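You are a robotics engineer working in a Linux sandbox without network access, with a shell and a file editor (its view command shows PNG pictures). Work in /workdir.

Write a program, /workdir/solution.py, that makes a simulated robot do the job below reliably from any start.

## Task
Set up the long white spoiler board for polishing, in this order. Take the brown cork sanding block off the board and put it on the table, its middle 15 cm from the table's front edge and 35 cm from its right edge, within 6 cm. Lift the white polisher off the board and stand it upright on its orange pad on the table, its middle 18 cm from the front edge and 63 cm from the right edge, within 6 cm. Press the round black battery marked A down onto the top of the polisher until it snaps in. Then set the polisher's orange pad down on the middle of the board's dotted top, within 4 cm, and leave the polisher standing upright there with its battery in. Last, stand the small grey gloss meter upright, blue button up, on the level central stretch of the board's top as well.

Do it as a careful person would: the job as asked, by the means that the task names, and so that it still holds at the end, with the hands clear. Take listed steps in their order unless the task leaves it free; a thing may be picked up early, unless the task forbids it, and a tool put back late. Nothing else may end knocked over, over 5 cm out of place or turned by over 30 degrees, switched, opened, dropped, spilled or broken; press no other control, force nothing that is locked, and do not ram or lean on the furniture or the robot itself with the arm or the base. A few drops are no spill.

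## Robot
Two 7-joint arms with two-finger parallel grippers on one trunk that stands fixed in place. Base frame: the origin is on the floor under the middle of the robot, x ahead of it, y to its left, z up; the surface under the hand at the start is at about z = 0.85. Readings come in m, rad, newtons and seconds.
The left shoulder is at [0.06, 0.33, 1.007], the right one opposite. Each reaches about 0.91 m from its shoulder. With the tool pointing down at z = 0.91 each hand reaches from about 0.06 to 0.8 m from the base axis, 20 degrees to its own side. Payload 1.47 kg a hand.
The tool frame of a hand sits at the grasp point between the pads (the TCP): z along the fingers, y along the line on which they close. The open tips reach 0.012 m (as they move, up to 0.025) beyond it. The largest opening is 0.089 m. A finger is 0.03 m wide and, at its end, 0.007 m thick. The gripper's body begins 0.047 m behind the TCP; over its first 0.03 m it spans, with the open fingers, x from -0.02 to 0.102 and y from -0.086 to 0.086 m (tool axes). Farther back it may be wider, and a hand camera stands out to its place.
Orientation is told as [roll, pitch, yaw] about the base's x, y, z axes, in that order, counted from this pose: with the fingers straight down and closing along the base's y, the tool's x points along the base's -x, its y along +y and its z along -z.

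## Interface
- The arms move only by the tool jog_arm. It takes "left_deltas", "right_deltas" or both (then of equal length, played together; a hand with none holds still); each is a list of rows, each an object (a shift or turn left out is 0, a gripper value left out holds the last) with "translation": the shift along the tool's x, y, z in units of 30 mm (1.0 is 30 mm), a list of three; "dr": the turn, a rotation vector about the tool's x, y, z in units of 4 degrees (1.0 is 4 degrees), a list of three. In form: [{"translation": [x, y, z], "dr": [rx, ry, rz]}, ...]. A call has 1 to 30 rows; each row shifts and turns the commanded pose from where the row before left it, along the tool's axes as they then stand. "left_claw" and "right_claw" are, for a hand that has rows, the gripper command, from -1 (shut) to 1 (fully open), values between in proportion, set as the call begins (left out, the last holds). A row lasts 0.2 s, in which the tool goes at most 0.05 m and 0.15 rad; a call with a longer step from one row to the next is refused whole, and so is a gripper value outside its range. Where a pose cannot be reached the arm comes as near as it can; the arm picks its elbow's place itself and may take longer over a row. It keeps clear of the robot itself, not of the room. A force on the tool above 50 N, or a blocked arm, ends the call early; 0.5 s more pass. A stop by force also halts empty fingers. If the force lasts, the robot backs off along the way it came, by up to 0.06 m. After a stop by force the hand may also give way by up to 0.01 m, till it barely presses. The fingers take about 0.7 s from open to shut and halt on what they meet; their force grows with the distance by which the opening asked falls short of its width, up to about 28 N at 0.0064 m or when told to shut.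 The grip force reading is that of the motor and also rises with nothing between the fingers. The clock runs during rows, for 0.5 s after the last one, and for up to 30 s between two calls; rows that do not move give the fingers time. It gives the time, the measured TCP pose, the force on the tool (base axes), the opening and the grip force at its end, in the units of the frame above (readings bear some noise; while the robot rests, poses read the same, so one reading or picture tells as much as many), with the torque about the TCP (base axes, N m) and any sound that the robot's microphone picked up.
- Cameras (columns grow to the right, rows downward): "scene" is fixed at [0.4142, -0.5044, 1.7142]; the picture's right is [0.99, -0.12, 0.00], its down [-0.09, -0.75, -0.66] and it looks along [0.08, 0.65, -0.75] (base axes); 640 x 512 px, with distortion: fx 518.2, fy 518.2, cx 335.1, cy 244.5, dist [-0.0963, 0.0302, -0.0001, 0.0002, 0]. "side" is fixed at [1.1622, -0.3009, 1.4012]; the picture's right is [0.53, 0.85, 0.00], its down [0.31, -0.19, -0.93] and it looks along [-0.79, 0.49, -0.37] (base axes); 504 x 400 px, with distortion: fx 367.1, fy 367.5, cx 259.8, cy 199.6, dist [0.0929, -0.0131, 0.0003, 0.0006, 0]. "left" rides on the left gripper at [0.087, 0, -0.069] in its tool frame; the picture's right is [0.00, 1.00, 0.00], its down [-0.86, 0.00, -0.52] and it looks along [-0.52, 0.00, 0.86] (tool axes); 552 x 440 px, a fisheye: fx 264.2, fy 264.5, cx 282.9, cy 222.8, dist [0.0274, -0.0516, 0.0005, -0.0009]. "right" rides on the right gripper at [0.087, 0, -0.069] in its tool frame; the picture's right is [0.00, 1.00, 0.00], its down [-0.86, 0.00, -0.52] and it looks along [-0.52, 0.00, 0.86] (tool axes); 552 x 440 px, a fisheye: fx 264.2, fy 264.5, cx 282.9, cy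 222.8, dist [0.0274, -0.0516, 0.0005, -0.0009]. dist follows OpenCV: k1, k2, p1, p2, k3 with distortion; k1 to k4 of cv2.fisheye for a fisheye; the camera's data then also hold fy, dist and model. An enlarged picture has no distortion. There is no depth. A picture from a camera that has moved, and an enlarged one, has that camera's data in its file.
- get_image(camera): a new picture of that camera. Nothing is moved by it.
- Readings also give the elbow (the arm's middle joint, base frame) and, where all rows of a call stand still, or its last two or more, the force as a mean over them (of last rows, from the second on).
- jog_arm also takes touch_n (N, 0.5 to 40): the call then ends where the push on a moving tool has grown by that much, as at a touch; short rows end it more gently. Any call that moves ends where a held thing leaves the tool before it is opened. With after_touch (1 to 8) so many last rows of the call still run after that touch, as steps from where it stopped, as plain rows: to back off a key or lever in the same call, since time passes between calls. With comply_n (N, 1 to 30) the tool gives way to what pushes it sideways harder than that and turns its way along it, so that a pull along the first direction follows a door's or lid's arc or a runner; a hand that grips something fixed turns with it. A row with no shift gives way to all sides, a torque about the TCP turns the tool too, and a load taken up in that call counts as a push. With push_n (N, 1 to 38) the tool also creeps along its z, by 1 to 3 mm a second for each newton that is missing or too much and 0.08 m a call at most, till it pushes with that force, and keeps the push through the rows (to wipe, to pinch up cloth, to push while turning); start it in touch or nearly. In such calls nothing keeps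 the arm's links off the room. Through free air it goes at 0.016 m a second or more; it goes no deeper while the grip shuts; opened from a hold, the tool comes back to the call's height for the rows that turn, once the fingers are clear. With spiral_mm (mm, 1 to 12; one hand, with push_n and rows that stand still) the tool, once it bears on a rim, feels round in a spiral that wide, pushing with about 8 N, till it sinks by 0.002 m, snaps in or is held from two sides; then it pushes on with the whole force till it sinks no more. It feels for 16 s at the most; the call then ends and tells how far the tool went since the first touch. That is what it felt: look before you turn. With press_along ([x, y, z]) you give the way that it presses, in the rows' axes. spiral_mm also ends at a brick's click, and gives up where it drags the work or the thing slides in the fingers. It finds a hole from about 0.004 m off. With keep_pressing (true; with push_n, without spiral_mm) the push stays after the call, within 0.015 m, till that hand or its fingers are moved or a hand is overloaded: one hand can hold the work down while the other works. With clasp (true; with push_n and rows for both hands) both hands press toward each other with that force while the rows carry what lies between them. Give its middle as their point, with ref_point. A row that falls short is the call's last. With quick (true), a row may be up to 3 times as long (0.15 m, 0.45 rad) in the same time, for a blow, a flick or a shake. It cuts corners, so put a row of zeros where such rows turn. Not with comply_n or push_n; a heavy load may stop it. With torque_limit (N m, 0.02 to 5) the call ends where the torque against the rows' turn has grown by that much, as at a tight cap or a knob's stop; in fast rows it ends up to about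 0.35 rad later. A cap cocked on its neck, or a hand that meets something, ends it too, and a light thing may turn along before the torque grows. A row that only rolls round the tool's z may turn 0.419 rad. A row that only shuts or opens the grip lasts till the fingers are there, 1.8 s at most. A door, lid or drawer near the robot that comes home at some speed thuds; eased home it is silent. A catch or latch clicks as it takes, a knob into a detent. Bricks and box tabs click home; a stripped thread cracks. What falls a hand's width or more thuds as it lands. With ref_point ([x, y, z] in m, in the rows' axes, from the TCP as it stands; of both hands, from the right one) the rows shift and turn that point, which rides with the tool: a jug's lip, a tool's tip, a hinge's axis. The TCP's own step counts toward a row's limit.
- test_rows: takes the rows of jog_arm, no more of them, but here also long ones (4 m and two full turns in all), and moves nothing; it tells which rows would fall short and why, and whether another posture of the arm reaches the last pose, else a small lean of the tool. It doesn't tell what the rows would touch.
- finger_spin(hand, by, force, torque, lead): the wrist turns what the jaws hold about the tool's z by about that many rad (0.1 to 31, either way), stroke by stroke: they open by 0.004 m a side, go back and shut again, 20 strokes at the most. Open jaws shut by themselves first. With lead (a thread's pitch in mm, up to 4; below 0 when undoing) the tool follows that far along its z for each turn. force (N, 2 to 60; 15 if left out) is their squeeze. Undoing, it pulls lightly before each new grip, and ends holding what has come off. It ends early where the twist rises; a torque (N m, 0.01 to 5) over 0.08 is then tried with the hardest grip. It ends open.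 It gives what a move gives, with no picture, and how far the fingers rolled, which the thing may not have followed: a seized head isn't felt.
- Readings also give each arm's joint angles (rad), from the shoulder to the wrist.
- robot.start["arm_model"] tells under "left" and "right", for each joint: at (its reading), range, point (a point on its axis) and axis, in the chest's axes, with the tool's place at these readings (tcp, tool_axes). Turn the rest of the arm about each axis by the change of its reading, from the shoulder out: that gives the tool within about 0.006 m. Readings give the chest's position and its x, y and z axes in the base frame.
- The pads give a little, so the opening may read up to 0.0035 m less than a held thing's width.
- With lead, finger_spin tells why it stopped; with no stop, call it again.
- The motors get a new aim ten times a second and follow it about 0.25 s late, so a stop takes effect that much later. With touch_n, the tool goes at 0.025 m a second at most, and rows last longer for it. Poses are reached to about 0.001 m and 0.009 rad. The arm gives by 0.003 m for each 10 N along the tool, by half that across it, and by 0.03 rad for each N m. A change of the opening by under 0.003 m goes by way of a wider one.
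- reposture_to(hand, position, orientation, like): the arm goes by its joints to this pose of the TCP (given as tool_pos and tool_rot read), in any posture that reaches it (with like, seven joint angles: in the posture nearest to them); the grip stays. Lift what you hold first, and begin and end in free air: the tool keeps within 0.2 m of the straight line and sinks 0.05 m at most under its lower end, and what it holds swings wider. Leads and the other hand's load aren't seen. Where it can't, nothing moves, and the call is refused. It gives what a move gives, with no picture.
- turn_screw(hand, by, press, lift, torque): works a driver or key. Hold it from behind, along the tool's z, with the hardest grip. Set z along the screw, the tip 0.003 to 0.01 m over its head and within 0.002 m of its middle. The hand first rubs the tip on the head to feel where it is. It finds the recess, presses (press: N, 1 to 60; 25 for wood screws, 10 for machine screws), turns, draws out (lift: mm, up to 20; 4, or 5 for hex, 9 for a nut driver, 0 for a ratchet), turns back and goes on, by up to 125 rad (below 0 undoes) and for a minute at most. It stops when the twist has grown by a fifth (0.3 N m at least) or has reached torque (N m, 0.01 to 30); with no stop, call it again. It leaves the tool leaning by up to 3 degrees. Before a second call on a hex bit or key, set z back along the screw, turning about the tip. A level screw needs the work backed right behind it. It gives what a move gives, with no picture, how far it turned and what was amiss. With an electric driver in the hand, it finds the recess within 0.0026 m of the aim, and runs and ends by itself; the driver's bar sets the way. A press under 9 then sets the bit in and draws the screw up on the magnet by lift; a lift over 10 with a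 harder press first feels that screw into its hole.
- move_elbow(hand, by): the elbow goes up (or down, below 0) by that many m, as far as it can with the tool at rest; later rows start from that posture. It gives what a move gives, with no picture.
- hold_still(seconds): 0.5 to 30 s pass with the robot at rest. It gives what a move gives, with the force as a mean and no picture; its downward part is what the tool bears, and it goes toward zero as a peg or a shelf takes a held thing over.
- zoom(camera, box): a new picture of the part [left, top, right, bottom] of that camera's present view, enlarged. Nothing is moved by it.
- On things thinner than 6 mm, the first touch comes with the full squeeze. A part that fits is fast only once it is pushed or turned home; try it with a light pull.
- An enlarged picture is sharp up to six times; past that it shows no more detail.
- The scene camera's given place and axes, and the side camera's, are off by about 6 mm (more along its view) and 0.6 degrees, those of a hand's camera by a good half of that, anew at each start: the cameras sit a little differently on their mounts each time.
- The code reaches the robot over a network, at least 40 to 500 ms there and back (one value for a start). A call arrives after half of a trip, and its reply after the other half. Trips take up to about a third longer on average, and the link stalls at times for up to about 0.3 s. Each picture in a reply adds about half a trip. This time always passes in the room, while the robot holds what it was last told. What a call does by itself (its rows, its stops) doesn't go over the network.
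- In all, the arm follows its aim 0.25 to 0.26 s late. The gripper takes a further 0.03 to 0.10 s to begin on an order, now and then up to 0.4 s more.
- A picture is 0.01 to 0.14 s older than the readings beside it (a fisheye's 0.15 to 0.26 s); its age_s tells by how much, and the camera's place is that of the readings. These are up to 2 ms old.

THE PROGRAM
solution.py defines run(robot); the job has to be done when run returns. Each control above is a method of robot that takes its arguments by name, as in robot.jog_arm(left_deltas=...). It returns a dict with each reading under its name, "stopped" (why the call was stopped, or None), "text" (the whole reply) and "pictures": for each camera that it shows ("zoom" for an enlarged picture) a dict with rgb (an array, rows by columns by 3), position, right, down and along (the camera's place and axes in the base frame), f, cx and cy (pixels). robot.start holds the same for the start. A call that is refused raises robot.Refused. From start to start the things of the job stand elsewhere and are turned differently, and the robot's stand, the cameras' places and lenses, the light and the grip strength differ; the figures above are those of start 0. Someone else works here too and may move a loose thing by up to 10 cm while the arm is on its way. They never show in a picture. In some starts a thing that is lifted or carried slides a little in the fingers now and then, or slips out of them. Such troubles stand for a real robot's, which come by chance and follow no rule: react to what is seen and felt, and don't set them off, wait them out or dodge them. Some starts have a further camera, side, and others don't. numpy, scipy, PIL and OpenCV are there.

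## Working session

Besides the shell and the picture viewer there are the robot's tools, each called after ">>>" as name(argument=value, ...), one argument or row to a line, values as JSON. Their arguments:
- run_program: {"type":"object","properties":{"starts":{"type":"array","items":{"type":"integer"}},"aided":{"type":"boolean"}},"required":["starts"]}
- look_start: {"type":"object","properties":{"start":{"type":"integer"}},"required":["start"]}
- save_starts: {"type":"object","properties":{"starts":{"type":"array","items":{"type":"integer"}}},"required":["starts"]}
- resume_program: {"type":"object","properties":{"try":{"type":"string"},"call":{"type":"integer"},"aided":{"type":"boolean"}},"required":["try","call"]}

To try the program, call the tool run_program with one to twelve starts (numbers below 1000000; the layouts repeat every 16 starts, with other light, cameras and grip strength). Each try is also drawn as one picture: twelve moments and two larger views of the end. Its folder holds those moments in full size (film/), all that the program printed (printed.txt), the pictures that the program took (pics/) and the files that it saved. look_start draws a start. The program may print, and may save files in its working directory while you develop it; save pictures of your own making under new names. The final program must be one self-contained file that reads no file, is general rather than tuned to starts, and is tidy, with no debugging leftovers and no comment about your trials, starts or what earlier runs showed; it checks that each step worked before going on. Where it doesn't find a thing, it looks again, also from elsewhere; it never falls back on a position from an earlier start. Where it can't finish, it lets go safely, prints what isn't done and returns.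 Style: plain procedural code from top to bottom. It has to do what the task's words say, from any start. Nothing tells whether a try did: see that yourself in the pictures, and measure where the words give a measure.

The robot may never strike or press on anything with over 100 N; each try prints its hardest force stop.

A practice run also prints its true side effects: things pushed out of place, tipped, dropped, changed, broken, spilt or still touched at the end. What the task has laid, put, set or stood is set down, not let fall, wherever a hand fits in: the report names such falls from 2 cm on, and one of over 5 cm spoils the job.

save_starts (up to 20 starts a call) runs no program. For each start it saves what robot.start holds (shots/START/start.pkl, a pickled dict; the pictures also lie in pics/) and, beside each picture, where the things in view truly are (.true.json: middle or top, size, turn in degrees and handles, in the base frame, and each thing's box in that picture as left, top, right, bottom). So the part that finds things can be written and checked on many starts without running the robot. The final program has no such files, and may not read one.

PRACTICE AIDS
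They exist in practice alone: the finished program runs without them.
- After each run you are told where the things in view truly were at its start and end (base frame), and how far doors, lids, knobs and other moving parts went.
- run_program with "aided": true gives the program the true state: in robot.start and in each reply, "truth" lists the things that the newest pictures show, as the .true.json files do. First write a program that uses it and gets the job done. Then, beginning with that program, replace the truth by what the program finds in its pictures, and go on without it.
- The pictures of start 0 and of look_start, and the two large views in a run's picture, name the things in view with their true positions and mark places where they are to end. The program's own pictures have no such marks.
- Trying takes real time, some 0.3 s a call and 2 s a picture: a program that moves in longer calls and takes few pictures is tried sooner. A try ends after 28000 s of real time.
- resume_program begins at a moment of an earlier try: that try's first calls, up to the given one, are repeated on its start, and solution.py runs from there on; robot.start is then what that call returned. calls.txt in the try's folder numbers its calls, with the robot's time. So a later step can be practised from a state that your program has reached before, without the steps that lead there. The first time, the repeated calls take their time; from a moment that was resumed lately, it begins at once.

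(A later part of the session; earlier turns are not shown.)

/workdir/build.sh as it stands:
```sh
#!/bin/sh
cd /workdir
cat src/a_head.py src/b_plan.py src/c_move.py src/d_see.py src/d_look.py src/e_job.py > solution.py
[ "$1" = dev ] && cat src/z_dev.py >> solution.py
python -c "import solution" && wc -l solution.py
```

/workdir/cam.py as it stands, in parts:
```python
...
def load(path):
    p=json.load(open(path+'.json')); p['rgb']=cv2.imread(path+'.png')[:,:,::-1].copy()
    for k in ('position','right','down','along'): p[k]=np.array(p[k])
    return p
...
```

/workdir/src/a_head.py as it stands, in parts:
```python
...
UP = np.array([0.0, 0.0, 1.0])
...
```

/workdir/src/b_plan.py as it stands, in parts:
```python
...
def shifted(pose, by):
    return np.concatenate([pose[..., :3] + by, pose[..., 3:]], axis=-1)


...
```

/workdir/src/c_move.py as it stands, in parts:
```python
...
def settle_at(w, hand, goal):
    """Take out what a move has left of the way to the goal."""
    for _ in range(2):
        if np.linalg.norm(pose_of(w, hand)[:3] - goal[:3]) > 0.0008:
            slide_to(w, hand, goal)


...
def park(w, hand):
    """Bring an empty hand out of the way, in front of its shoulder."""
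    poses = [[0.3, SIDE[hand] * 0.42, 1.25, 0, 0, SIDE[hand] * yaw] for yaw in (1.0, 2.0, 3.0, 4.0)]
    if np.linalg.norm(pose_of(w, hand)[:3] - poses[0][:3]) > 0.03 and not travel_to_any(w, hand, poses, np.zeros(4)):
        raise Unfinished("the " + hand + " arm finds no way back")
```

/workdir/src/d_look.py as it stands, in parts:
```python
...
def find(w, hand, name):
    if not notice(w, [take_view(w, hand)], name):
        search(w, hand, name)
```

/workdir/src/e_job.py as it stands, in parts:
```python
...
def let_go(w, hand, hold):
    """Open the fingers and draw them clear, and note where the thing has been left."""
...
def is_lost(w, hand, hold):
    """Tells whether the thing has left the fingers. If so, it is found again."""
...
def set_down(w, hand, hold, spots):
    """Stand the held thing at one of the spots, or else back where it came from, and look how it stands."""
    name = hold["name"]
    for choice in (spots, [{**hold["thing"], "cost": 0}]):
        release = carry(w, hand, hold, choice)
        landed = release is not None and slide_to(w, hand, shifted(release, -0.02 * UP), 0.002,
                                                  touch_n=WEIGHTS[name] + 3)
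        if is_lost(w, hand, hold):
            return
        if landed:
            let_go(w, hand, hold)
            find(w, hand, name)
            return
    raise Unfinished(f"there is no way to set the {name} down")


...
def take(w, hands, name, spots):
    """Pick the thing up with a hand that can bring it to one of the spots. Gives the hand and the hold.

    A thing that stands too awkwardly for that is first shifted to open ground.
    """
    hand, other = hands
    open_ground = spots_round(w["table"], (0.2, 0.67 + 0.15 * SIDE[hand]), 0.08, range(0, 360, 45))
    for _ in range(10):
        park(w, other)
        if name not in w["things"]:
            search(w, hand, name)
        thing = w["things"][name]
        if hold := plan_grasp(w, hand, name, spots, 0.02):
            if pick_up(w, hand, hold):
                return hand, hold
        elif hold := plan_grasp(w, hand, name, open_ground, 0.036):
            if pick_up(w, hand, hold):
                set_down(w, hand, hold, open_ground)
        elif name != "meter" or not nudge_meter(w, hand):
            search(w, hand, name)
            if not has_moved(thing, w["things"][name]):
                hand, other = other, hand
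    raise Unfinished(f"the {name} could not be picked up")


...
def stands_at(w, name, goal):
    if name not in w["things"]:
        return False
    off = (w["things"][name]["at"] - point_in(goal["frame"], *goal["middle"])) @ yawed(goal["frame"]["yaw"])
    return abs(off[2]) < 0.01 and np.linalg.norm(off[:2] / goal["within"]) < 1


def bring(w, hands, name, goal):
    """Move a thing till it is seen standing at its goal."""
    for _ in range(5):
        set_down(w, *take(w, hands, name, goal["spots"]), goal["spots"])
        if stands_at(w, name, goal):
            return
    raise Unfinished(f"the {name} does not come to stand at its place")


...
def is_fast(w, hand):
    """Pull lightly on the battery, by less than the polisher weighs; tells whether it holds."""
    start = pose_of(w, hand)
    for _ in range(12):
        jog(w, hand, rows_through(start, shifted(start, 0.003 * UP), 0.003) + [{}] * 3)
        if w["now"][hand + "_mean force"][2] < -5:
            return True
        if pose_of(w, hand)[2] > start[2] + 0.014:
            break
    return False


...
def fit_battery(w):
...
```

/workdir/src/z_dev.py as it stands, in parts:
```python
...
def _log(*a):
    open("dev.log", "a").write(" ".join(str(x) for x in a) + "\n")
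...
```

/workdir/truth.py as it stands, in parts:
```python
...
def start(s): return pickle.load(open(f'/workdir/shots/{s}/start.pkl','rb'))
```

View /workdir/m.png

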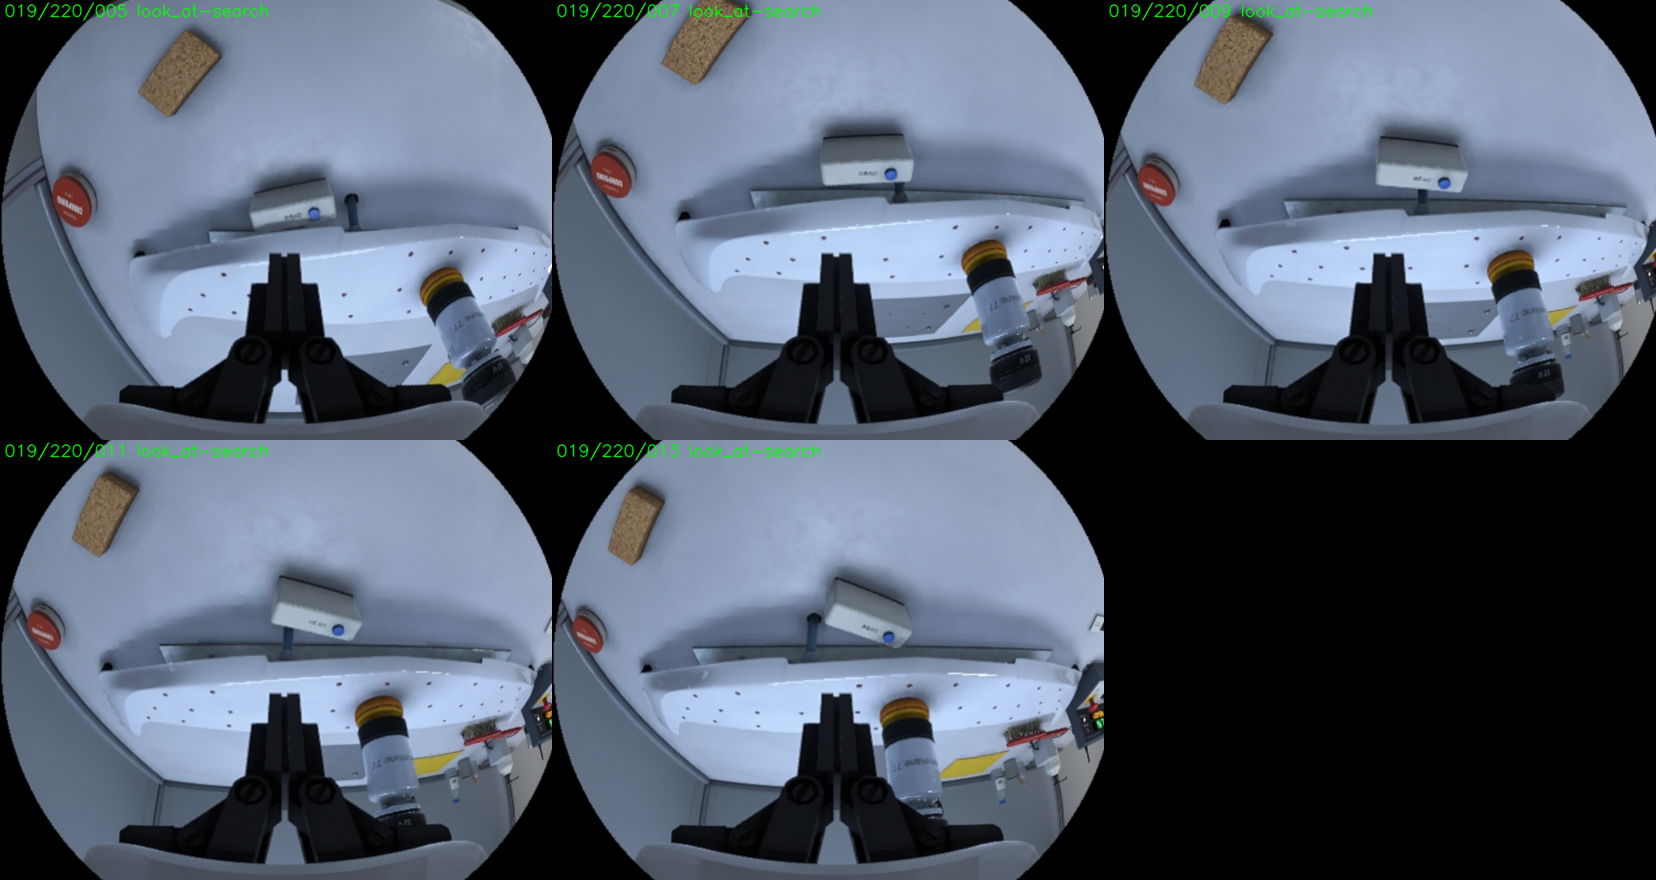

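```bash
cd /workdir && ls -d runs/0{06,08,09,10,11,12,13,14,17}* | wc -l; grep -i -H "fingers\|slip\|lost" runs/*/printed.txt | cut -c1-140; ls runs/017_start332
```

```text
57
runs/010_start113/printed.txt:LOST battery stopped in row 7 (left hand): the held thing left the tool; the commanded pose is now the  None [
runs/010_start116/printed.txt:LOST block  None [ 0.733  0.258  0.99  -0.005 -0.524  0.895] 0.0001
runs/010_start116/printed.txt:LOST battery stopped in row 8 (left hand): the held thing left the tool; the commanded pose is now the  None [
runs/010_start116/printed.txt:LOST battery stopped in row 15 (left hand): the held thing left the tool; the commanded pose is now the thud [
runs/010_start126/printed.txt:LOST block stopped in row 26 (left hand): the held thing left the tool; the commanded pose is now the thud [ 0
runs/012_start212/printed.txt:The meter is not in the fingers; looking for it again.
runs/013_start215/printed.txt:The battery is not in the fingers; looking for it again.
runs/013_start221/printed.txt:The battery is not in the fingers; looking for it again.
runs/013_start221/printed.txt:The battery is not in the fingers; looking for it again.
runs/013_start222/printed.txt:The battery is not in the fingers; looking for it again.
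runs/013_start223/printed.txt:The battery is not in the fingers; looking for it again.
runs/014_start331/printed.txt:The battery is not in the fingers; looking for it again.
calls.txt
dev.log
film
film.png
pics
printed.txt
solution.py
view_001_look_from-survey.pkl
view_002_look_from-survey.pkl
view_003_look_at-survey.pkl
view_004_look_at-survey.pkl
view_005_find-close_in.pkl
view_006_close_in-pick_up.pkl
view_007_close_in-pick_up.pkl
view_008_find-set_down.pkl
view_009_find-close_in.pkl
view_010_close_in-pick_up.pkl
view_011_close_in-pick_up.pkl
view_012_find-set_down.pkl
view_013_find-close_in.pkl
view_014_close_in-pick_up.pkl
view_015_close_in-pick_up.pkl
view_016_line_up-g.pkl
view_017_find-close_in.pkl
view_018_close_in-pick_up.pkl
view_019_close_in-pick_up.pkl
view_020_find-set_down.pkl
view_021_find-close_in.pkl
view_022_close_in-pick_up.pkl
view_023_close_in-pick_up.pkl
view_024_find-set_down.pkl
view_025_look_from-check_all.pkl
view_026_look_from-check_all.pkl
```

>>> run_program(
  starts=[400,401,402,403,404,405,406,407,408,409,410,411],
  aided=true,
)

```text
start 400: the program ran to its end; ended at 456 s after 154 calls; force stops 0; side effects: none; picture: runs/020_start400/film.png
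truly, at the start (base frame, m): sanding block middle [0.665, 0.26, 0.975], turned -49.0 degrees; front table strip top [0.39, 0.43, 0.85], turned -90.0 degrees; rotary polisher middle [0.68, 0.011, 1.077], turned -121.0 degrees; spoiler top top [0.705, 0.19, 0.96], turned -90.0 degrees; gloss meter middle [0.465, -0.032, 0.883], turned -18.0 degrees; read button middle [0.492, -0.041, 0.919], slid to -0.0 (shut 0.0, open 0.003)
truly, at the end (base frame, m): sanding block middle [0.415, -0.201, 0.865], turned -45.0 degrees; front table strip top [0.39, 0.43, 0.85], turned -90.0 degrees; rotary polisher middle [0.704, 0.196, 1.076], turned -105.0 degrees; spoiler top top [0.705, 0.19, 0.96], turned -90.0 degrees; gloss meter middle [0.704, 0.03, 0.993], turned 90.0 degrees
truly, parts that move: read button slides from 0 (shut) to 3 (open) mm: -0 at the start, -0 to -0 on the way, -0 at the end; speed dial turns from 0 (shut) to 100 (open) degrees: 50 at the start, 50 to 50 on the way, 50 at the end; polisher switch slides from 0 (shut) to 10 (open) mm: -0 at the start, -0 to -0 on the way, -0 at the end; yellow backing plate turns from 0 (shut) to 360 (open) degrees: 0 at the start, 0 to 0.7 on the way, 0.7 at the end
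The board is set up for polishing.

start 401: the program ran to its end; ended at 518 s after 170 calls; force stops 0; side effects: none; picture: runs/020_start401/film.png
truly, at the start (base frame, m): sanding block middle [0.67, 0.364, 0.975], turned 23.0 degrees; front table strip top [0.39, 0.48, 0.85], turned -90.0 degrees; rotary polisher middle [0.68, 0.061, 1.077], turned -121.0 degrees; spoiler top top [0.705, 0.24, 0.96], turned -90.0 degrees; gloss meter middle [0.527, -0.187, 0.883], turned 77.0 degrees; read button middle [0.533, -0.16, 0.919], slid to -0.0 (shut 0.0, open 0.003); battery pack middle [0.42, 0.32, 0.865], turned -90.0 degrees
truly, at the end (base frame, m): sanding block middle [0.411, -0.15, 0.865], turned 45.0 degrees; front table strip top [0.39, 0.48, 0.85], turned -90.0 degrees; rotary polisher middle [0.702, 0.244, 1.076], turned -102.0 degrees; spoiler top top [0.705, 0.24, 0.96], turned -90.0 degrees; gloss meter middle [0.705, 0.082, 0.993], turned 70.0 degrees; battery pack middle [0.698, 0.237, 1.172], turned -89.0 degrees
truly, parts that move: read button slides from 0 (shut) to 3 (open) mm: -0 at the start, -0 to -0 on the way, -0 at the end; speed dial turns from 0 (shut) to 100 (open) degrees: 50 at the start, 50 to 50 on the way, 50 at the end; yellow backing plate turns from 0 (shut) to 360 (open) degrees: 0 at the start, 0 to 1.7 on the way, 1.6 at the end; polisher switch slides from 0 (shut) to 10 (open) mm: -0 at the start, -0 to -0 on the way, -0 at the end
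The board is set up for polishing.

start 402: the program ran to its end; ended at 477 s after 181 calls; force stops 0; side effects: none; picture: runs/020_start402/film.png
truly, at the start (base frame, m): sanding block middle [0.769, 0.374, 0.975], turned 175.0 degrees; front table strip top [0.44, 0.48, 0.85], turned -90.0 degrees; rotary polisher middle [0.73, 0.061, 1.077], turned -121.0 degrees; spoiler top top [0.755, 0.24, 0.96], turned -90.0 degrees; gloss meter middle [0.632, -0.032, 0.883], turned 27.0 degrees; battery pack middle [0.47, 0.32, 0.865], turned -90.0 degrees
truly, at the end (base frame, m): sanding block middle [0.459, -0.156, 0.865], turned 90.0 degrees; front table strip top [0.44, 0.48, 0.85], turned -90.0 degrees; rotary polisher middle [0.754, 0.246, 1.076], turned -92.0 degrees; spoiler top top [0.755, 0.24, 0.96], turned -90.0 degrees; gloss meter middle [0.741, 0.06, 0.993], turned 49.0 degrees
truly, parts that move: yellow backing plate turns from 0 (shut) to 360 (open) degrees: 0 at the start, 0 to 0.8 on the way, 0.8 at the end; read button slides from 0 (shut) to 3 (open) mm: -0 at the start, -0 to -0 on the way, -0 at the end; polisher switch slides from 0 (shut) to 10 (open) mm: -0 at the start, -0 to -0 on the way, -0 at the end; speed dial turns from 0 (shut) to 100 (open) degrees: 50 at the start, 50 to 50 on the way, 50 at the end
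The meter is not in the fingers; looking for it again.
The board is set up for polishing.

start 403: the program ran to its end; ended at 449 s after 179 calls; force stops 0; side effects: none; picture: runs/020_start403/film.png
truly, at the start (base frame, m): sanding block middle [0.682, 0.37, 0.975], turned -48.0 degrees; front table strip top [0.34, 0.48, 0.85], turned -90.0 degrees; rotary polisher middle [0.63, 0.061, 1.077], turned -121.0 degrees; spoiler top top [0.655, 0.24, 0.96], turned -90.0 degrees; gloss meter middle [0.431, -0.257, 0.883], turned 11.0 degrees; polisher switch middle [0.66, 0.034, 1.078], slid to -0.0 (shut 0.0, open 0.01); speed dial middle [0.665, 0.059, 1.078], turned to 50.0 degrees (shut 0.0, open 100.0); read button middle [0.459, -0.252, 0.919], slid to -0.0 (shut 0.0, open 0.003)
truly, at the end (base frame, m): sanding block middle [0.361, -0.153, 0.865], turned 0.0 degrees; front table strip top [0.34, 0.48, 0.85], turned -90.0 degrees; rotary polisher middle [0.657, 0.245, 1.076], turned -106.0 degrees; spoiler top top [0.655, 0.24, 0.96], turned -90.0 degrees; gloss meter middle [0.653, 0.079, 0.993], turned -90.0 degrees; battery pack middle [0.653, 0.238, 1.172], turned -94.0 degrees; tin lid middle [0.545, -0.41, 0.877], turned -115.0 degrees
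truly, parts that move: polisher switch slides from 0 (shut) to 10 (open) mm: -0 at the start, -0 to -0 on the way, -0 at the end; speed dial turns from 0 (shut) to 100 (open) degrees: 50 at the start, 50 to 50 on the way, 50 at the end; read button slides from 0 (shut) to 3 (open) mm: -0 at the start, -0 to -0 on the way, -0 at the end; yellow backing plate turns from 0 (shut) to 360 (open) degrees: 0 at the start, -0.2 to 0.9 on the way, 0.8 at the end
The battery is not in the fingers; looking for it again.
The meter is not in the fingers; looking for it again.
The board is set up for polishing.

start 404: the program ran to its end; ended at 584 s after 219 calls; force stops 0; side effects: none; picture: runs/020_start404/film.png
truly, at the start (base frame, m): sanding block middle [0.736, 0.262, 0.975], turned 51.0 degrees; front table strip top [0.39, 0.43, 0.85], turned -90.0 degrees; rotary polisher middle [0.68, 0.011, 1.077], turned -121.0 degrees; spoiler top top [0.705, 0.19, 0.96], turned -90.0 degrees; gloss meter middle [0.562, -0.025, 0.883], turned -85.0 degrees; read button middle [0.564, -0.053, 0.919], slid to -0.0 (shut 0.0, open 0.003)
truly, at the end (base frame, m): sanding block middle [0.411, -0.203, 0.865], turned -45.0 degrees; front table strip top [0.39, 0.43, 0.85], turned -90.0 degrees; rotary polisher middle [0.705, 0.195, 1.076], turned -106.0 degrees; spoiler top top [0.705, 0.19, 0.96], turned -90.0 degrees; gloss meter middle [0.703, 0.03, 0.993], turned -110.0 degrees
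truly, parts that move: read button slides from 0 (shut) to 3 (open) mm: -0 at the start, -0 to -0 on the way, -0 at the end; yellow backing plate turns from 0 (shut) to 360 (open) degrees: 0 at the start, -0.1 to 0.1 on the way, -0.1 at the end; polisher switch slides from 0 (shut) to 10 (open) mm: -0 at the start, -0 to -0 on the way, -0 at the end; speed dial turns from 0 (shut) to 100 (open) degrees: 50 at the start, 50 to 50 on the way, 50 at the end
The block is not in the fingers; looking for it again.
The meter is not in the fingers; looking for it again.
The board is set up for polishing.

start 405: the program ran to its end; ended at 428 s after 159 calls; force stops 0; side effects: none; picture: runs/020_start405/film.png
truly, at the start (base frame, m): sanding block middle [0.709, 0.199, 0.975], turned -32.0 degrees; front table strip top [0.39, 0.43, 0.85], turned -90.0 degrees; rotary polisher middle [0.68, 0.011, 1.077], turned -121.0 degrees; spoiler top top [0.705, 0.19, 0.96], turned -90.0 degrees; gloss meter middle [0.563, -0.245, 0.883], turned -44.0 degrees; battery pack middle [0.42, 0.27, 0.865], turned -90.0 degrees
truly, at the end (base frame, m): sanding block middle [0.408, -0.203, 0.865], turned -91.0 degrees; front table strip top [0.39, 0.43, 0.85], turned -90.0 degrees; rotary polisher middle [0.701, 0.196, 1.076], turned -103.0 degrees; spoiler top top [0.705, 0.19, 0.96], turned -90.0 degrees; gloss meter middle [0.703, 0.03, 0.993], turned 70.0 degrees
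truly, parts that move: read button slides from 0 (shut) to 3 (open) mm: -0 at the start, -0 to -0 on the way, -0 at the end; speed dial turns from 0 (shut) to 100 (open) degrees: 50 at the start, 50 to 50 on the way, 50 at the end; yellow backing plate turns from 0 (shut) to 360 (open) degrees: 0 at the start, 0 to 1.3 on the way, 1.3 at the end; polisher switch slides from 0 (shut) to 10 (open) mm: -0 at the start, -0 to -0 on the way, -0 at the end
The board is set up for polishing.

start 406: the program ran to its end; ended at 520 s after 170 calls; force stops 0; side effects: none; picture: runs/020_start406/film.png
truly, at the start (base frame, m): sanding block middle [0.706, 0.368, 0.975], turned -39.0 degrees; front table strip top [0.39, 0.48, 0.85], turned -90.0 degrees; rotary polisher middle [0.68, 0.061, 1.077], turned -121.0 degrees; spoiler top top [0.705, 0.24, 0.96], turned -90.0 degrees; gloss meter middle [0.634, -0.168, 0.883], turned -80.0 degrees
truly, at the end (base frame, m): sanding block middle [0.412, -0.153, 0.865], turned -45.0 degrees; front table strip top [0.39, 0.48, 0.85], turned -90.0 degrees; rotary polisher middle [0.706, 0.246, 1.076], turned -104.0 degrees; spoiler top top [0.705, 0.24, 0.96], turned -90.0 degrees; gloss meter middle [0.69, 0.081, 0.993], turned -110.0 degrees; battery pack middle [0.703, 0.239, 1.172], turned -90.0 degrees
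truly, parts that move: yellow backing plate turns from 0 (shut) to 360 (open) degrees: 0 at the start, 0 to 0.3 on the way, 0.3 at the end; read button slides from 0 (shut) to 3 (open) mm: -0 at the start, -0 to -0 on the way, -0 at the end; polisher switch slides from 0 (shut) to 10 (open) mm: -0 at the start, -0 to -0 on the way, -0 at the end; speed dial turns from 0 (shut) to 100 (open) degrees: 50 at the start, 50 to 50 on the way, 50 at the end
The board is set up for polishing.

start 407: the program ran to its end; ended at 440 s after 158 calls; force stops 0; side effects: none; picture: runs/020_start407/film.png
truly, at the start (base frame, m): sanding block middle [0.698, 0.408, 0.975], turned 3.0 degrees; front table strip top [0.39, 0.48, 0.85], turned -90.0 degrees; rotary polisher middle [0.68, 0.061, 1.077], turned -121.0 degrees; spoiler top top [0.705, 0.24, 0.96], turned -90.0 degrees; gloss meter middle [0.383, -0.022, 0.883], turned -26.0 degrees; read button middle [0.408, -0.034, 0.919], slid to -0.0 (shut 0.0, open 0.003); polisher switch middle [0.711, 0.034, 1.078], slid to -0.0 (shut 0.0, open 0.01)
truly, at the end (base frame, m): sanding block middle [0.408, -0.15, 0.865], turned -1.0 degrees; front table strip top [0.39, 0.48, 0.85], turned -90.0 degrees; rotary polisher middle [0.707, 0.247, 1.076], turned -105.0 degrees; spoiler top top [0.705, 0.24, 0.96], turned -90.0 degrees; gloss meter middle [0.704, 0.08, 0.993], turned 70.0 degrees; battery pack middle [0.703, 0.24, 1.172], turned -91.0 degrees
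truly, parts that move: read button slides from 0 (shut) to 3 (open) mm: -0 at the start, -0 to -0 on the way, -0 at the end; polisher switch slides from 0 (shut) to 10 (open) mm: -0 at the start, -0 to -0 on the way, -0 at the end; speed dial turns from 0 (shut) to 100 (open) degrees: 50 at the start, 50 to 50 on the way, 50 at the end; yellow backing plate turns from 0 (shut) to 360 (open) degrees: 0 at the start, 0 to 0.3 on the way, 0 at the end
The board is set up for polishing.

start 408: the program ran to its end; ended at 462 s after 157 calls; force stops 0; side effects: none; picture: runs/020_start408/film.png
truly, at the start (base frame, m): sanding block middle [0.724, 0.26, 0.975], turned 157.0 degrees; front table strip top [0.39, 0.43, 0.85], turned -90.0 degrees; rotary polisher middle [0.68, 0.011, 1.077], turned -121.0 degrees; spoiler top top [0.705, 0.19, 0.96], turned -90.0 degrees; gloss meter middle [0.564, -0.281, 0.883], turned 8.0 degrees; battery pack middle [0.42, 0.27, 0.865], turned -90.0 degrees; polisher switch middle [0.71, -0.016, 1.078], slid to -0.0 (shut 0.0, open 0.01)
truly, at the end (base frame, m): sanding block middle [0.409, -0.203, 0.865], turned 135.0 degrees; front table strip top [0.39, 0.43, 0.85], turned -90.0 degrees; rotary polisher middle [0.705, 0.196, 1.076], turned -103.0 degrees; spoiler top top [0.705, 0.19, 0.96], turned -90.0 degrees; gloss meter middle [0.703, 0.031, 0.993], turned 70.0 degrees
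truly, parts that move: polisher switch slides from 0 (shut) to 10 (open) mm: -0 at the start, -0 to -0 on the way, -0 at the end; read button slides from 0 (shut) to 3 (open) mm: -0 at the start, -0 to -0 on the way, -0 at the end; speed dial turns from 0 (shut) to 100 (open) degrees: 50 at the start, 50 to 50 on the way, 50 at the end; yellow backing plate turns from 0 (shut) to 360 (open) degrees: 0 at the start, 0 to 1.7 on the way, 1.4 at the end
The board is set up for polishing.

start 409: the program ran to its end; ended at 468 s after 164 calls; force stops 0; side effects: none; picture: runs/020_start409/film.png
truly, at the start (base frame, m): sanding block middle [0.72, 0.184, 0.975], turned 13.0 degrees; front table strip top [0.44, 0.43, 0.85], turned -90.0 degrees; rotary polisher middle [0.73, 0.011, 1.077], turned -121.0 degrees; spoiler top top [0.755, 0.19, 0.96], turned -90.0 degrees; gloss meter middle [0.6, -0.127, 0.883], turned -66.0 degrees
truly, at the end (base frame, m): sanding block middle [0.459, -0.2, 0.865], turned -45.0 degrees; front table strip top [0.44, 0.43, 0.85], turned -90.0 degrees; rotary polisher middle [0.755, 0.193, 1.076], turned -104.0 degrees; spoiler top top [0.755, 0.19, 0.96], turned -90.0 degrees; gloss meter middle [0.754, 0.028, 0.993], turned 50.0 degrees
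truly, parts that move: read button slides from 0 (shut) to 3 (open) mm: -0 at the start, -0 to -0 on the way, -0 at the end; yellow backing plate turns from 0 (shut) to 360 (open) degrees: 0 at the start, 0 to 1 on the way, 1 at the end; polisher switch slides from 0 (shut) to 10 (open) mm: -0 at the start, -0 to -0 on the way, -0 at the end; speed dial turns from 0 (shut) to 100 (open) degrees: 50 at the start, 50 to 50 on the way, 50 at the end
The board is set up for polishing.

start 410: the program ran to its end; ended at 480 s after 160 calls; force stops 0; side effects: none; picture: runs/020_start410/film.png
truly, at the start (base frame, m): sanding block middle [0.753, 0.282, 0.975], turned 142.0 degrees; front table strip top [0.44, 0.43, 0.85], turned -90.0 degrees; rotary polisher middle [0.73, 0.011, 1.077], turned -121.0 degrees; spoiler top top [0.755, 0.19, 0.96], turned -90.0 degrees; gloss meter middle [0.538, -0.064, 0.883], turned -54.0 degrees
truly, at the end (base frame, m): sanding block middle [0.455, -0.202, 0.865], turned 89.0 degrees; front table strip top [0.44, 0.43, 0.85], turned -90.0 degrees; rotary polisher middle [0.759, 0.198, 1.076], turned -106.0 degrees; spoiler top top [0.755, 0.19, 0.96], turned -90.0 degrees; gloss meter middle [0.754, 0.03, 0.993], turned 49.0 degrees
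truly, parts that move: read button slides from 0 (shut) to 3 (open) mm: -0 at the start, -0 to -0 on the way, -0 at the end; speed dial turns from 0 (shut) to 100 (open) degrees: 50 at the start, 50 to 50 on the way, 50 at the end; polisher switch slides from 0 (shut) to 10 (open) mm: -0 at the start, -0 to -0 on the way, -0 at the end; yellow backing plate turns from 0 (shut) to 360 (open) degrees: 0 at the start, -0.4 to 0 on the way, -0.1 at the end
The board is set up for polishing.

start 411: the program ran to its end; ended at 441 s after 155 calls; force stops 0; side effects: none; picture: runs/020_start411/film.png
truly, at the start (base frame, m): sanding block middle [0.719, 0.317, 0.975], turned -154.0 degrees; front table strip top [0.44, 0.48, 0.85], turned -90.0 degrees; rotary polisher middle [0.73, 0.061, 1.077], turned -121.0 degrees; spoiler top top [0.755, 0.24, 0.96], turned -90.0 degrees; gloss meter middle [0.492, -0.034, 0.883], turned -11.0 degrees; read button middle [0.519, -0.039, 0.919], slid to -0.0 (shut 0.0, open 0.003); battery pack middle [0.47, 0.32, 0.865], turned -90.0 degrees
truly, at the end (base frame, m): sanding block middle [0.458, -0.153, 0.865], turned 134.0 degrees; front table strip top [0.44, 0.48, 0.85], turned -90.0 degrees; rotary polisher middle [0.751, 0.244, 1.076], turned -90.0 degrees; spoiler top top [0.755, 0.24, 0.96], turned -90.0 degrees; gloss meter middle [0.752, 0.079, 0.993], turned 50.0 degrees
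truly, parts that move: read button slides from 0 (shut) to 3 (open) mm: -0 at the start, -0 to -0 on the way, -0 at the end; speed dial turns from 0 (shut) to 100 (open) degrees: 50 at the start, 50 to 50 on the way, 50 at the end; polisher switch slides from 0 (shut) to 10 (open) mm: -0 at the start, -0 to -0 on the way, -0 at the end; yellow backing plate turns from 0 (shut) to 360 (open) degrees: 0 at the start, 0 to 0.5 on the way, 0.5 at the end
The board is set up for polishing.
```

```bash
cd /workdir; python rep.py 020
```

```text
020_start400 views 26 | 
020_start401 views 29 | DOUBT block
020_start402 views 30 | jog {} stopped in row 8 (right hand): the held thing left the tool; None [ 0.5479 -0.0201  1.0521] [-0.9, 0.1, 2.2] 0.0001 ; NOTRAVEL right [ 0.737  0.056  1.06   0.002  0.524 -2.276] stopped in row 8 (right hand): the held thing left 
020_start403 views 30 | jog {'touch_n': 7.8} stopped in row 10 (left hand): the held thing left the tool; None [0.3702 0.3201 0.913 ] [-0.3, 0.0, -0.1] 0.0
020_start404 views 36 | jog {} stopped in row 25 (left hand): the held thing left the tool; thud [ 0.4199 -0.0894  1.0528] [-1.1, -1.0, -0.5] 0.0 ; NOTRAVEL left [ 0.405 -0.202  0.93  -0.001 -0.524  0.003] stopped in row 25 (left hand): the held thing left t ; NOPLAN right meter 0.02 None ; NOPLAN right meter 0.036 None ; NUDGE True [ 0.5595 -0.0729  0.85  ] 283 ; jog {'touch_n': 9.2} stopped in row 10 (right hand): the held thing left the tool None [ 0.5578 -0.0683  0.9703] [-0.6, -1.2, 0.3] 0.0
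020_start405 views 26 | 16:line_up-g cup err [1.7 2.1] 9.6 tilt 1
020_start406 views 28 | NOPLAN right meter 0.02 None ; NOPLAN right meter 0.036 None ; NUDGE True [ 0.6353 -0.2143  0.85  ] 288
020_start407 views 26 | 
020_start408 views 26 | 
020_start409 views 27 | 
020_start410 views 26 | 
020_start411 views 26 | 
```

```bash
cd /workdir && for s in 402 403 404; do echo == $s; grep -v locate runs/020_start$s/dev.log | awk '/plan right meter/{f=1} f' | cut -c1-170 | head -16; done; grep -v locate runs/020_start404/dev.log | grep -A8 -B8 thud | cut -c1-170
```

```text
== 402
plan right meter 0.02 [ 0.629 -0.034  0.9    0.     0.524 -2.68 ]
view 21 find-close_in right t=342 [ 0.613 -0.042  0.98   0.002  0.524 -2.684]
  notice meter True [ 0.6321 -0.0337  0.85  ] 27 err [ 0.1 -1.7 -0. ] -0.0 tilt 0
view 22 close_in-pick_up right t=352 [ 0.614 -0.042  0.927 -0.009  0.525 -2.674]
view 23 close_in-pick_up right t=356 [ 0.628 -0.035  0.9    0.002  0.524 -2.669]
  jog {} stopped in row 8 (right hand): the held thing left the tool; None [ 0.5479 -0.0201  1.0521] [-0.9, 0.1, 2.2] 0.0001
NOTRAVEL right [ 0.737  0.056  1.06   0.002  0.524 -2.276] stopped in row 8 (right hand): the held thing left the tool; the commanded pose is now the measured one [ 0.548
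view 24 find-is_lost right t=375 [ 0.528 -0.026  1.131  0.004  0.536 -2.779]
  notice meter True [ 0.5811 -0.0336  0.85  ] 25 err [-0.9 -0.6 -0. ] 0.4 tilt 0
plan right meter 0.02 [ 0.577 -0.036  0.9    0.     0.524 -2.699]
view 25 find-close_in right t=391 [ 0.56  -0.047  0.979 -0.01   0.527 -2.705]
  notice meter True [ 0.5816 -0.0343  0.85  ] 26 err [-0.4 -1.3 -0. ] 0.7 tilt 0
view 26 close_in-pick_up right t=400 [ 0.563 -0.042  0.926  0.     0.525 -2.693]
view 27 close_in-pick_up right t=404 [ 0.577 -0.037  0.9    0.003  0.518 -2.692]
  jog {'touch_n': 6.2} stopped in row 23 (right hand): the force on the tool change None [0.7368 0.0555 1.0104] [-0.3, 0.3, -2.1] 0.0381
view 28 find-set_down right t=429 [ 0.724  0.04   1.089  0.003  0.518 -2.278]
== 403
plan right meter 0.02 [ 0.437 -0.258  0.9    0.    -0.733 -2.946]
view 25 find-close_in right t=366 [ 0.463 -0.253  0.974 -0.002 -0.729 -2.945]
  notice meter True [ 0.4323 -0.2575  0.85  ] 370 err [ 1.3 -0.5 -0. ] -0.6 tilt 0
view 26 close_in-pick_up right t=373 [ 0.459 -0.253  0.923 -0.002 -0.73  -2.962]
view 27 close_in-pick_up right t=377 [ 0.439 -0.256  0.899  0.005 -0.737 -2.967]
view 28 find-is_lost right t=397 [ 0.655  0.044  1.133  0.008 -0.738  1.557]
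  notice meter True [0.6527 0.0777 0.96  ] 630 err [-0.3 -1.3  0. ] -0.5 tilt 0
view 29 look_from-check_all right t=416 [ 0.36  -0.25   1.27   0.    -0.002  0.002]
view 30 look_from-check_all left t=424 [ 0.46   0.202  1.269 -0.002 -0.349  0.005]
  notice meter True [0.6535 0.0782 0.96  ] 630 err [ 0.5 -0.8  0. ] 0.0 tilt 0
  notice block True [ 0.3597 -0.1531  0.85  ] 0 err [-1.3 -0.1 -0. ] -0.0 tilt 0
  notice polisher True [0.6565 0.2378 0.96  ] 16 err [1.1 0.5 1. ] 13.0 tilt 1
mark 0.45
mark 0.74
== 404
plan right meter 0.02 [ 0.558 -0.068  0.922  0.     0.524 -4.492]
view 27 find-close_in right t=453 [ 0.555 -0.048  1.002  0.007  0.522  1.8  ]
  notice meter True [ 0.5585 -0.073   0.85  ] 283 err [-0.5  0.  -0. ] 0.1 tilt 0
view 28 close_in-pick_up right t=462 [ 0.553 -0.053  0.949  0.005  0.522  1.808]
view 29 close_in-pick_up right t=466 [ 0.558 -0.068  0.922 -0.007  0.523  1.792]
  jog {'touch_n': 9.2} stopped in row 10 (right hand): the held thing left the tool None [ 0.5578 -0.0683  0.9703] [-0.6, -1.2, 0.3] 0.0
view 30 find-is_lost right t=480 [ 0.553 -0.049  1.051 -0.008  0.524  1.792]
  notice meter True [ 0.5554 -0.0808  0.85  ] 280 err [-0.6  0.2 -0. ] 0.0 tilt 0
plan right meter 0.02 [ 0.556 -0.086  0.922  0.     0.524 -1.396]
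view 31 find-close_in right t=501 [ 0.561 -0.105  1.001  0.002  0.529 -1.394]
  notice meter True [ 0.5566 -0.0809  0.85  ] 280 err [ 0.6  0.1 -0. ] 0.1 tilt 0
view 32 close_in-pick_up right t=510 [ 0.56  -0.1    0.949 -0.005  0.524 -1.398]
view 33 close_in-pick_up right t=514 [ 0.557 -0.087  0.922  0.002  0.529 -1.394]
  jog {'touch_n': 6.2} stopped in row 22 (right hand): the force on the tool change None [0.7001 0.0241 1.0357] [-0.8, -0.9, -0.8] 0.0382
view 34 find-set_down right t=537 [ 0.694  0.005  1.114  0.005  0.525 -1.911]
  notice meter True [0.7039 0.0297 0.96  ] 249 err [ 0.9 -0.3  0. ] -0.7 tilt 0
  notice tin True [ 0.5943 -0.4611  0.85  ] 0 err None None tilt None
map True ([0.26, -0.552, 0.85], 0.0) ([0.704, 0.189, 0.96], 0.0)
switch -30.0
plan left block 0.02 [ 0.732  0.258  0.991  0.    -0.524  0.889]
view 5 find-close_in left t=92 [ 0.72   0.242  1.07  -0.003 -0.525  0.892]
  notice block True [0.7355 0.2616 0.96  ] 51 err [-0.5 -0.4  0. ] -0.2 tilt 0
view 6 close_in-pick_up left t=100 [ 0.723  0.246  1.017 -0.001 -0.524  0.89 ]
view 7 close_in-pick_up left t=104 [ 0.733  0.257  0.99  -0.001 -0.524  0.89 ]
  jog {} stopped in row 25 (left hand): the held thing left the tool; thud [ 0.4199 -0.0894  1.0528] [-1.1, -1.0, -0.5] 0.0
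NOTRAVEL left [ 0.405 -0.202  0.93  -0.001 -0.524  0.003] stopped in row 25 (left hand): the held thing left the tool; the commanded pose is now the measured one [ 0.42  
view 8 find-is_lost left t=126 [ 0.4   -0.089  1.134  0.007 -0.523  0.01 ]
  notice block True [ 0.4549 -0.0064  0.85  ] 197 err [-0.1 -0.4 -0. ] -0.5 tilt 0
plan left block 0.02 [ 0.452 -0.007  0.879  0.     0.262  3.43 ]
view 9 find-close_in left t=149 [ 0.442 -0.011  0.962 -0.004  0.262 -2.857]
  notice block True [ 0.4545 -0.0064  0.85  ] 17 err [-0.5 -0.4 -0. ] -0.3 tilt 0
view 10 close_in-pick_up left t=155 [ 0.446 -0.01   0.908  0.003  0.258 -2.854]
view 11 close_in-pick_up left t=159 [ 0.451 -0.006  0.879  0.003  0.258 -2.854]
```

```bash
cd /workdir && for f in $(grep -l "not in the fingers" runs/0{12,13,14,20}*/printed.txt); do d=$(dirname $f); echo == $d; grep -v "locate\|notice\|NOTRAVEL" $d/dev.log | grep -B2 "find-is_lost" | cut -c1-175 | sed 's/stopped in row/row/; s/the held thing left the tool;*//'; done; grep -h LOST runs/010*/printed.txt | cut -c1-260
```

```text
== runs/012_start212
view 24 close_in-pick_up right t=366 [ 0.538 -0.089  0.926  0.     0.524 -1.438]
view 25 close_in-pick_up right t=370 [ 0.534 -0.073  0.9    0.     0.524 -1.438]
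view 26 find-is_lost right t=383 [ 0.538 -0.092  1.019  0.     0.524 -1.438]
== runs/013_start215
  jog {} row 10 (left hand):  None [0.3943 0.251  1.0618] [0.8, 0.3, 1.8] 0.0004
NOSEAT False
view 16 find-is_lost left t=259 [ 0.392  0.25   1.136 -0.007  0.011  2.623]
== runs/013_start221
  jog {} row 10 (left hand):  None [0.3966 0.2014 1.0628] [-1.0, -0.4, 1.6] 0.0
NOSEAT False
view 16 find-is_lost left t=241 [0.396 0.204 1.137 0.002 0.007 2.615]
--
view 20 close_in-pick_up left t=263 [ 0.396  0.23   0.879  0.004 -0.004  2.623]
  jog {'touch_n': 7.8} row 10 (left hand):  None [0.3955 0.2307 0.9275] [-0.1, 0.0, -0.2] 0.0
view 21 find-is_lost left t=278 [ 0.397  0.231  1.002 -0.004  0.002  2.615]
== runs/013_start222
view 15 close_in-pick_up left t=194 [ 0.419  0.268  0.878  0.002 -0.005  2.616]
  jog {'touch_n': 7.8} row 10 (left hand):  None [0.4187 0.2679 0.9181] [-0.5, -0.2, 0.2] 0.0
view 16 find-is_lost left t=206 [ 0.418  0.268  0.992  0.    -0.002  2.616]
== runs/013_start223
view 15 close_in-pick_up left t=221 [ 0.369  0.32   0.878 -0.002  0.002  2.618]
  jog {'touch_n': 7.8} row 10 (left hand):  None [0.3703 0.3192 0.9273] [0.1, 0.3, 0.4] 0.0
view 16 find-is_lost left t=237 [0.37  0.319 1.003 0.007 0.    2.62 ]
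== runs/014_start331
  jog {} row 15 (left hand):  thud [0.4353 0.1829 1.1379] [-0.7, -0.9, 0.4] 0.0
NOSEAT False
view 16 find-is_lost left t=231 [ 0.436  0.181  1.223 -0.01  -0.005  2.642]
== runs/020_start402
view 23 close_in-pick_up right t=356 [ 0.628 -0.035  0.9    0.002  0.524 -2.669]
  jog {} row 8 (right hand):  None [ 0.5479 -0.0201  1.0521] [-0.9, 0.1, 2.2] 0.0001
view 24 find-is_lost right t=375 [ 0.528 -0.026  1.131  0.004  0.536 -2.779]
== runs/020_start403
view 15 close_in-pick_up left t=217 [0.37  0.321 0.876 0.004 0.    2.62 ]
  jog {'touch_n': 7.8} row 10 (left hand):  None [0.3702 0.3201 0.913 ] [-0.3, 0.0, -0.1] 0.0
view 16 find-is_lost left t=231 [0.371 0.321 0.998 0.    0.004 2.622]
--
view 26 close_in-pick_up right t=373 [ 0.459 -0.253  0.923 -0.002 -0.73  -2.962]
view 27 close_in-pick_up right t=377 [ 0.439 -0.256  0.899  0.005 -0.737 -2.967]
view 28 find-is_lost right t=397 [ 0.655  0.044  1.133  0.008 -0.738  1.557]
== runs/020_start404
view 7 close_in-pick_up left t=104 [ 0.733  0.257  0.99  -0.001 -0.524  0.89 ]
  jog {} row 25 (left hand):  thud [ 0.4199 -0.0894  1.0528] [-1.1, -1.0, -0.5] 0.0
view 8 find-is_lost left t=126 [ 0.4   -0.089  1.134  0.007 -0.523  0.01 ]
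--
view 29 close_in-pick_up right t=466 [ 0.558 -0.068  0.922 -0.007  0.523  1.792]
  jog {'touch_n': 9.2} row 10 (right hand):  None [ 0.5578 -0.0683  0.9703] [-0.6, -1.2, 0.3] 0.0
view 30 find-is_lost right t=480 [ 0.553 -0.049  1.051 -0.008  0.524  1.792]
LOST battery stopped in row 7 (left hand): the held thing left the tool; the commanded pose is now the  None [0.42  0.321 0.909 0.003 0.009 2.618] 0.0
LOST block  None [ 0.733  0.258  0.99  -0.005 -0.524  0.895] 0.0001
LOST battery stopped in row 8 (left hand): the held thing left the tool; the commanded pose is now the  None [ 4.230e-01  2.300e-01  1.017e+00 -3.000e-03  2.000e-03  2.618e+00] 0.0
LOST battery stopped in row 15 (left hand): the held thing left the tool; the commanded pose is now the thud [ 4.360e-01  1.550e-01  1.126e+00 -2.000e-03  4.000e-03  2.651e+00] 0.0
LOST block stopped in row 26 (left hand): the held thing left the tool; the commanded pose is now the thud [ 0.432 -0.144  0.953  0.005  0.002  0.854] 0.0
```

```bash
cd /workdir && python - <<'E'
p='src/e_job.py'; s=open(p).read()
s=s.replace('''    """Stand the held thing at one of the spots, or else back where it came from, and look how it stands."""''','''    """Stand the held thing at one of the spots, or else back where it came from; tells whether it was kept hold of."""''')
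s=s.replace('''        if is_lost(w, hand, hold):
            return
        if landed:
            let_go(w, hand, hold)
            find(w, hand, name)
            return
''','''        if is_lost(w, hand, hold):
            return False
        if landed:
            let_go(w, hand, hold)
            find(w, hand, name)
            return True
''')
s=s.replace('''    """Move a thing till it is seen standing at its goal."""
    for _ in range(5):
        set_down(w, *take(w, hands, name, goal["spots"]), goal["spots"])
        if stands_at(w, name, goal):
            return
''','''    """Move a thing till it has been set down and is seen standing at its goal."""
    for _ in range(6):
        hand, hold = take(w, hands, name, goal["spots"])
        if set_down(w, hand, hold, goal["spots"]) and stands_at(w, name, goal):
            return
''')
s=s.replace('''    for _ in range(10):
        park(w, other)''','''    for _ in range(12):
        park(w, other)''')
open(p,'w').write(s)
E
./build.sh dev; grep get_image runs/017_start220/calls.txt | sed -n 12p
cat > resume.py <<'E'
import pickle
d=pickle.load(open('/workdir/runs/017_start220/view_012_find-set_down.pkl','rb'))
st=pickle.load(open('/workdir/shots/12/start.pkl','rb'))
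w={k:d[k] for k in('board','table','things','mounts')}; w.update(robot=robot,mapped=True,arms=st['arm_model'],now=robot.start,held=None)
G=globals()
G['_lu']=line_up; G['_offs']=[np.array([.012,.006,0]),np.array([-.004,.007,0]),np.array([.003,-.003,0])]
def lu(w,hand,hold):
    seat=_lu(w,hand,hold)
    if _offs and seat is not None:
        o=_offs.pop(0); _log('======= offset',o); seat=shifted(seat,o); settle_at(w,hand,shifted(seat,.025*UP))
    return seat
G['line_up']=lu
fit_battery(w)
find(w,'left','polisher')
E
```

```text
1249 solution.py
62 173.8 s get_image
```

>>> resume_program(
  try="017_start220",
  call=62,
  aided=true,
)

```text
start 220: the program ran to its end; ended at 513 s after 160 calls; force stops 0; side effects: none; picture: runs/021_start220/film.png
truly, at the start (base frame, m): sanding block middle [0.683, 0.247, 0.975], turned -22.0 degrees; front table strip top [0.39, 0.48, 0.85], turned -90.0 degrees; rotary polisher middle [0.68, 0.061, 1.077], turned -121.0 degrees; spoiler top top [0.705, 0.24, 0.96], turned -90.0 degrees; gloss meter middle [0.527, -0.071, 0.883], turned 107.0 degrees; read button middle [0.519, -0.044, 0.919], slid to -0.0 (shut 0.0, open 0.003); battery pack middle [0.42, 0.32, 0.865], turned -90.0 degrees; speed dial middle [0.715, 0.059, 1.078], turned to 50.0 degrees (shut 0.0, open 100.0)
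truly, at the end (base frame, m): sanding block middle [0.413, -0.151, 0.865], turned -44.0 degrees; front table strip top [0.39, 0.48, 0.85], turned -90.0 degrees; rotary polisher middle [0.446, 0.146, 0.966], turned -101.0 degrees; spoiler top top [0.705, 0.24, 0.96], turned -90.0 degrees; gloss meter middle [0.527, -0.071, 0.883], turned 107.0 degrees; battery pack middle [0.446, 0.14, 1.062], turned -93.0 degrees; speed dial middle [0.48, 0.156, 0.966], turned to 50.0 degrees (shut 0.0, open 100.0); polisher switch middle [0.484, 0.131, 0.967], slid to -0.0 (shut 0.0, open 0.01); yellow backing plate middle [0.443, 0.137, 0.875], turned to -0.0 degrees (shut 0.0, open 360.0); orange polishing pad middle [0.443, 0.137, 0.859], turned -70.0 degrees; read button middle [0.519, -0.044, 0.919], slid to -0.0 (shut 0.0, open 0.003)
truly, parts that move: read button slides from 0 (shut) to 3 (open) mm: -0 at the start, -0 to -0 on the way, -0 at the end; speed dial turns from 0 (shut) to 100 (open) degrees: 50 at the start, 50 to 50 on the way, 50 at the end; polisher switch slides from 0 (shut) to 10 (open) mm: -0 at the start, -0 to -0 on the way, -0 at the end; yellow backing plate turns from 0 (shut) to 360 (open) degrees: 0 at the start, -0.3 to 0.2 on the way, -0 at the end
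```

```bash
cd /workdir && grep -v "locate\|close_in-pick" runs/021_start220/dev.log | cut -c1-260
```

```text
plan left battery 0.02 [0.419 0.318 0.877 0.    0.    2.618]
view 1 find-close_in left t=191 [0.419 0.316 0.959 0.009 0.    2.624]
  notice battery True [0.4195 0.3205 0.85  ] 0 err [-0.5  0.5 -0. ] -90.0 tilt 0
view 4 line_up-g left t=217 [ 0.386  0.161  1.121 -0.003  0.002  2.619]
  notice cup True [0.4455 0.1326 0.85  ] 16 err [-0.2  2.3 -0. ] 10.8 tilt 1
seat [0.4446 0.1327 1.0719 0.     0.001  2.616 ]
======= offset [0.012 0.006 0.   ]
  jog {'touch_n': 3} stopped in row 18 (left hand): the force on the tool changed None [0.4558 0.1374 1.0785] [0.4, -0.3, -1.3] 0.0745
NOTFAST [0.4551 0.138  1.091 ]
  jog {'touch_n': 3} stopped in row 17 (left hand): the force on the tool changed None [0.4568 0.1399 1.0785] [-0.1, 0.0, -1.1] 0.0745
NOTFAST [0.4559 0.1438 1.0924]
  jog {'touch_n': 4.8} stopped in row 22 (left hand): the force on the tool changed None [0.4004 0.3299 0.8773] [-0.6, 0.1, -1.5] 0.0745
view 5 find-set_down left t=302 [ 0.401  0.329  0.962 -0.005  0.005  2.614]
  notice battery True [0.4018 0.3297 0.85  ] 0 err [-0.2  0.7 -0. ] -89.1 tilt 0
view 6 find-fit_battery left t=304 [ 0.401  0.329  0.962 -0.005  0.005  2.614]
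  notice polisher True [0.4384 0.1307 0.85  ] 16 err [-2.3 -0.5 -0. ] 10.8 tilt 1
plan left battery 0.02 [0.402 0.33  0.877 0.    0.    2.618]
view 7 find-close_in left t=314 [0.401 0.33  0.962 0.003 0.002 2.615]
  notice battery True [0.4021 0.3297 0.85  ] 0 err [ 0.1  0.7 -0. ] -89.1 tilt 0
view 10 line_up-g left t=335 [ 0.383  0.162  1.12  -0.003  0.     2.62 ]
  notice cup True [0.4407 0.1324 0.85  ] 16 err [-0.   1.1 -0. ] 10.8 tilt 1
seat [ 0.4413  0.1327  1.0714 -0.001   0.      2.618 ]
======= offset [-0.004  0.007  0.   ]
  jog {'touch_n': 3} stopped in row 18 (left hand): the force on the tool changed None [0.4369 0.1399 1.0785] [-0.7, 0.1, -0.2] 0.0744
NOTFAST [0.4372 0.1401 1.0878]
  jog {'touch_n': 3} stopped in row 15 (left hand): the force on the tool changed None [0.4377 0.1397 1.0759] [0.0, 0.3, -0.8] 0.0744
NOTFAST [0.4365 0.1398 1.0905]
  jog {'touch_n': 4.8} stopped in row 22 (left hand): the force on the tool changed None [0.3879 0.3397 0.8795] [-0.1, -0.6, -0.2] 0.0744
view 11 find-set_down left t=418 [ 0.388  0.34   0.963 -0.006  0.002  2.616]
  notice battery True [0.388  0.3402 0.85  ] 0 err [-0.   0.2 -0. ] -88.1 tilt 0
view 12 find-fit_battery left t=420 [ 0.388  0.34   0.963 -0.006  0.002  2.616]
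  notice polisher False [0.4407 0.1324 0.85  ] 16 err None None tilt 1
view 13 look_at-search left t=428 [ 0.409  0.132  1.162 -0.002  0.    -0.002]
  notice polisher True [0.4415 0.1359 0.85  ] 16 err [-1.6  0.7 -0. ] 7.8 tilt 1
plan left battery 0.02 [0.388 0.34  0.877 0.    0.    2.618]
view 14 find-close_in left t=442 [ 0.387  0.341  0.963  0.002 -0.005  2.62 ]
  notice battery True [0.388  0.3404 0.85  ] 0 err [ 0.   0.4 -0. ] -88.1 tilt 0
view 17 line_up-g left t=467 [ 0.386  0.168  1.122 -0.004  0.004  2.616]
  notice cup True [0.4432 0.1371 0.85  ] 16 err [ 0.1  1.9 -0. ] 7.8 tilt 1
seat [0.4433 0.1378 1.072  0.     0.002  2.617 ]
======= offset [ 0.003 -0.003  0.   ]
  jog {'touch_n': 3} stopped in row 21 (left hand): the force on the tool changed None [0.4455 0.1345 1.0749] [-1.0, 0.1, -0.3] 0.0739
  jog {'push_n': 20}  snap [0.4476 0.1333 1.0707] [-0.8, -0.5, 17.6] 0.0739
fast [0.4456 0.1349 1.0748]
view 18 find-<module> left t=504 [ 0.446  0.136  1.157 -0.002  0.004  2.618]
  notice polisher False [0.4432 0.1371 0.85  ] 16 err None None tilt 1
view 19 look_at-search left t=512 [ 0.41   0.138  1.162 -0.004  0.002  0.002]
  notice polisher True [0.4433 0.1376 0.85  ] 16 err [-1.8 -0.6  1. ] 7.8 tilt 1
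```

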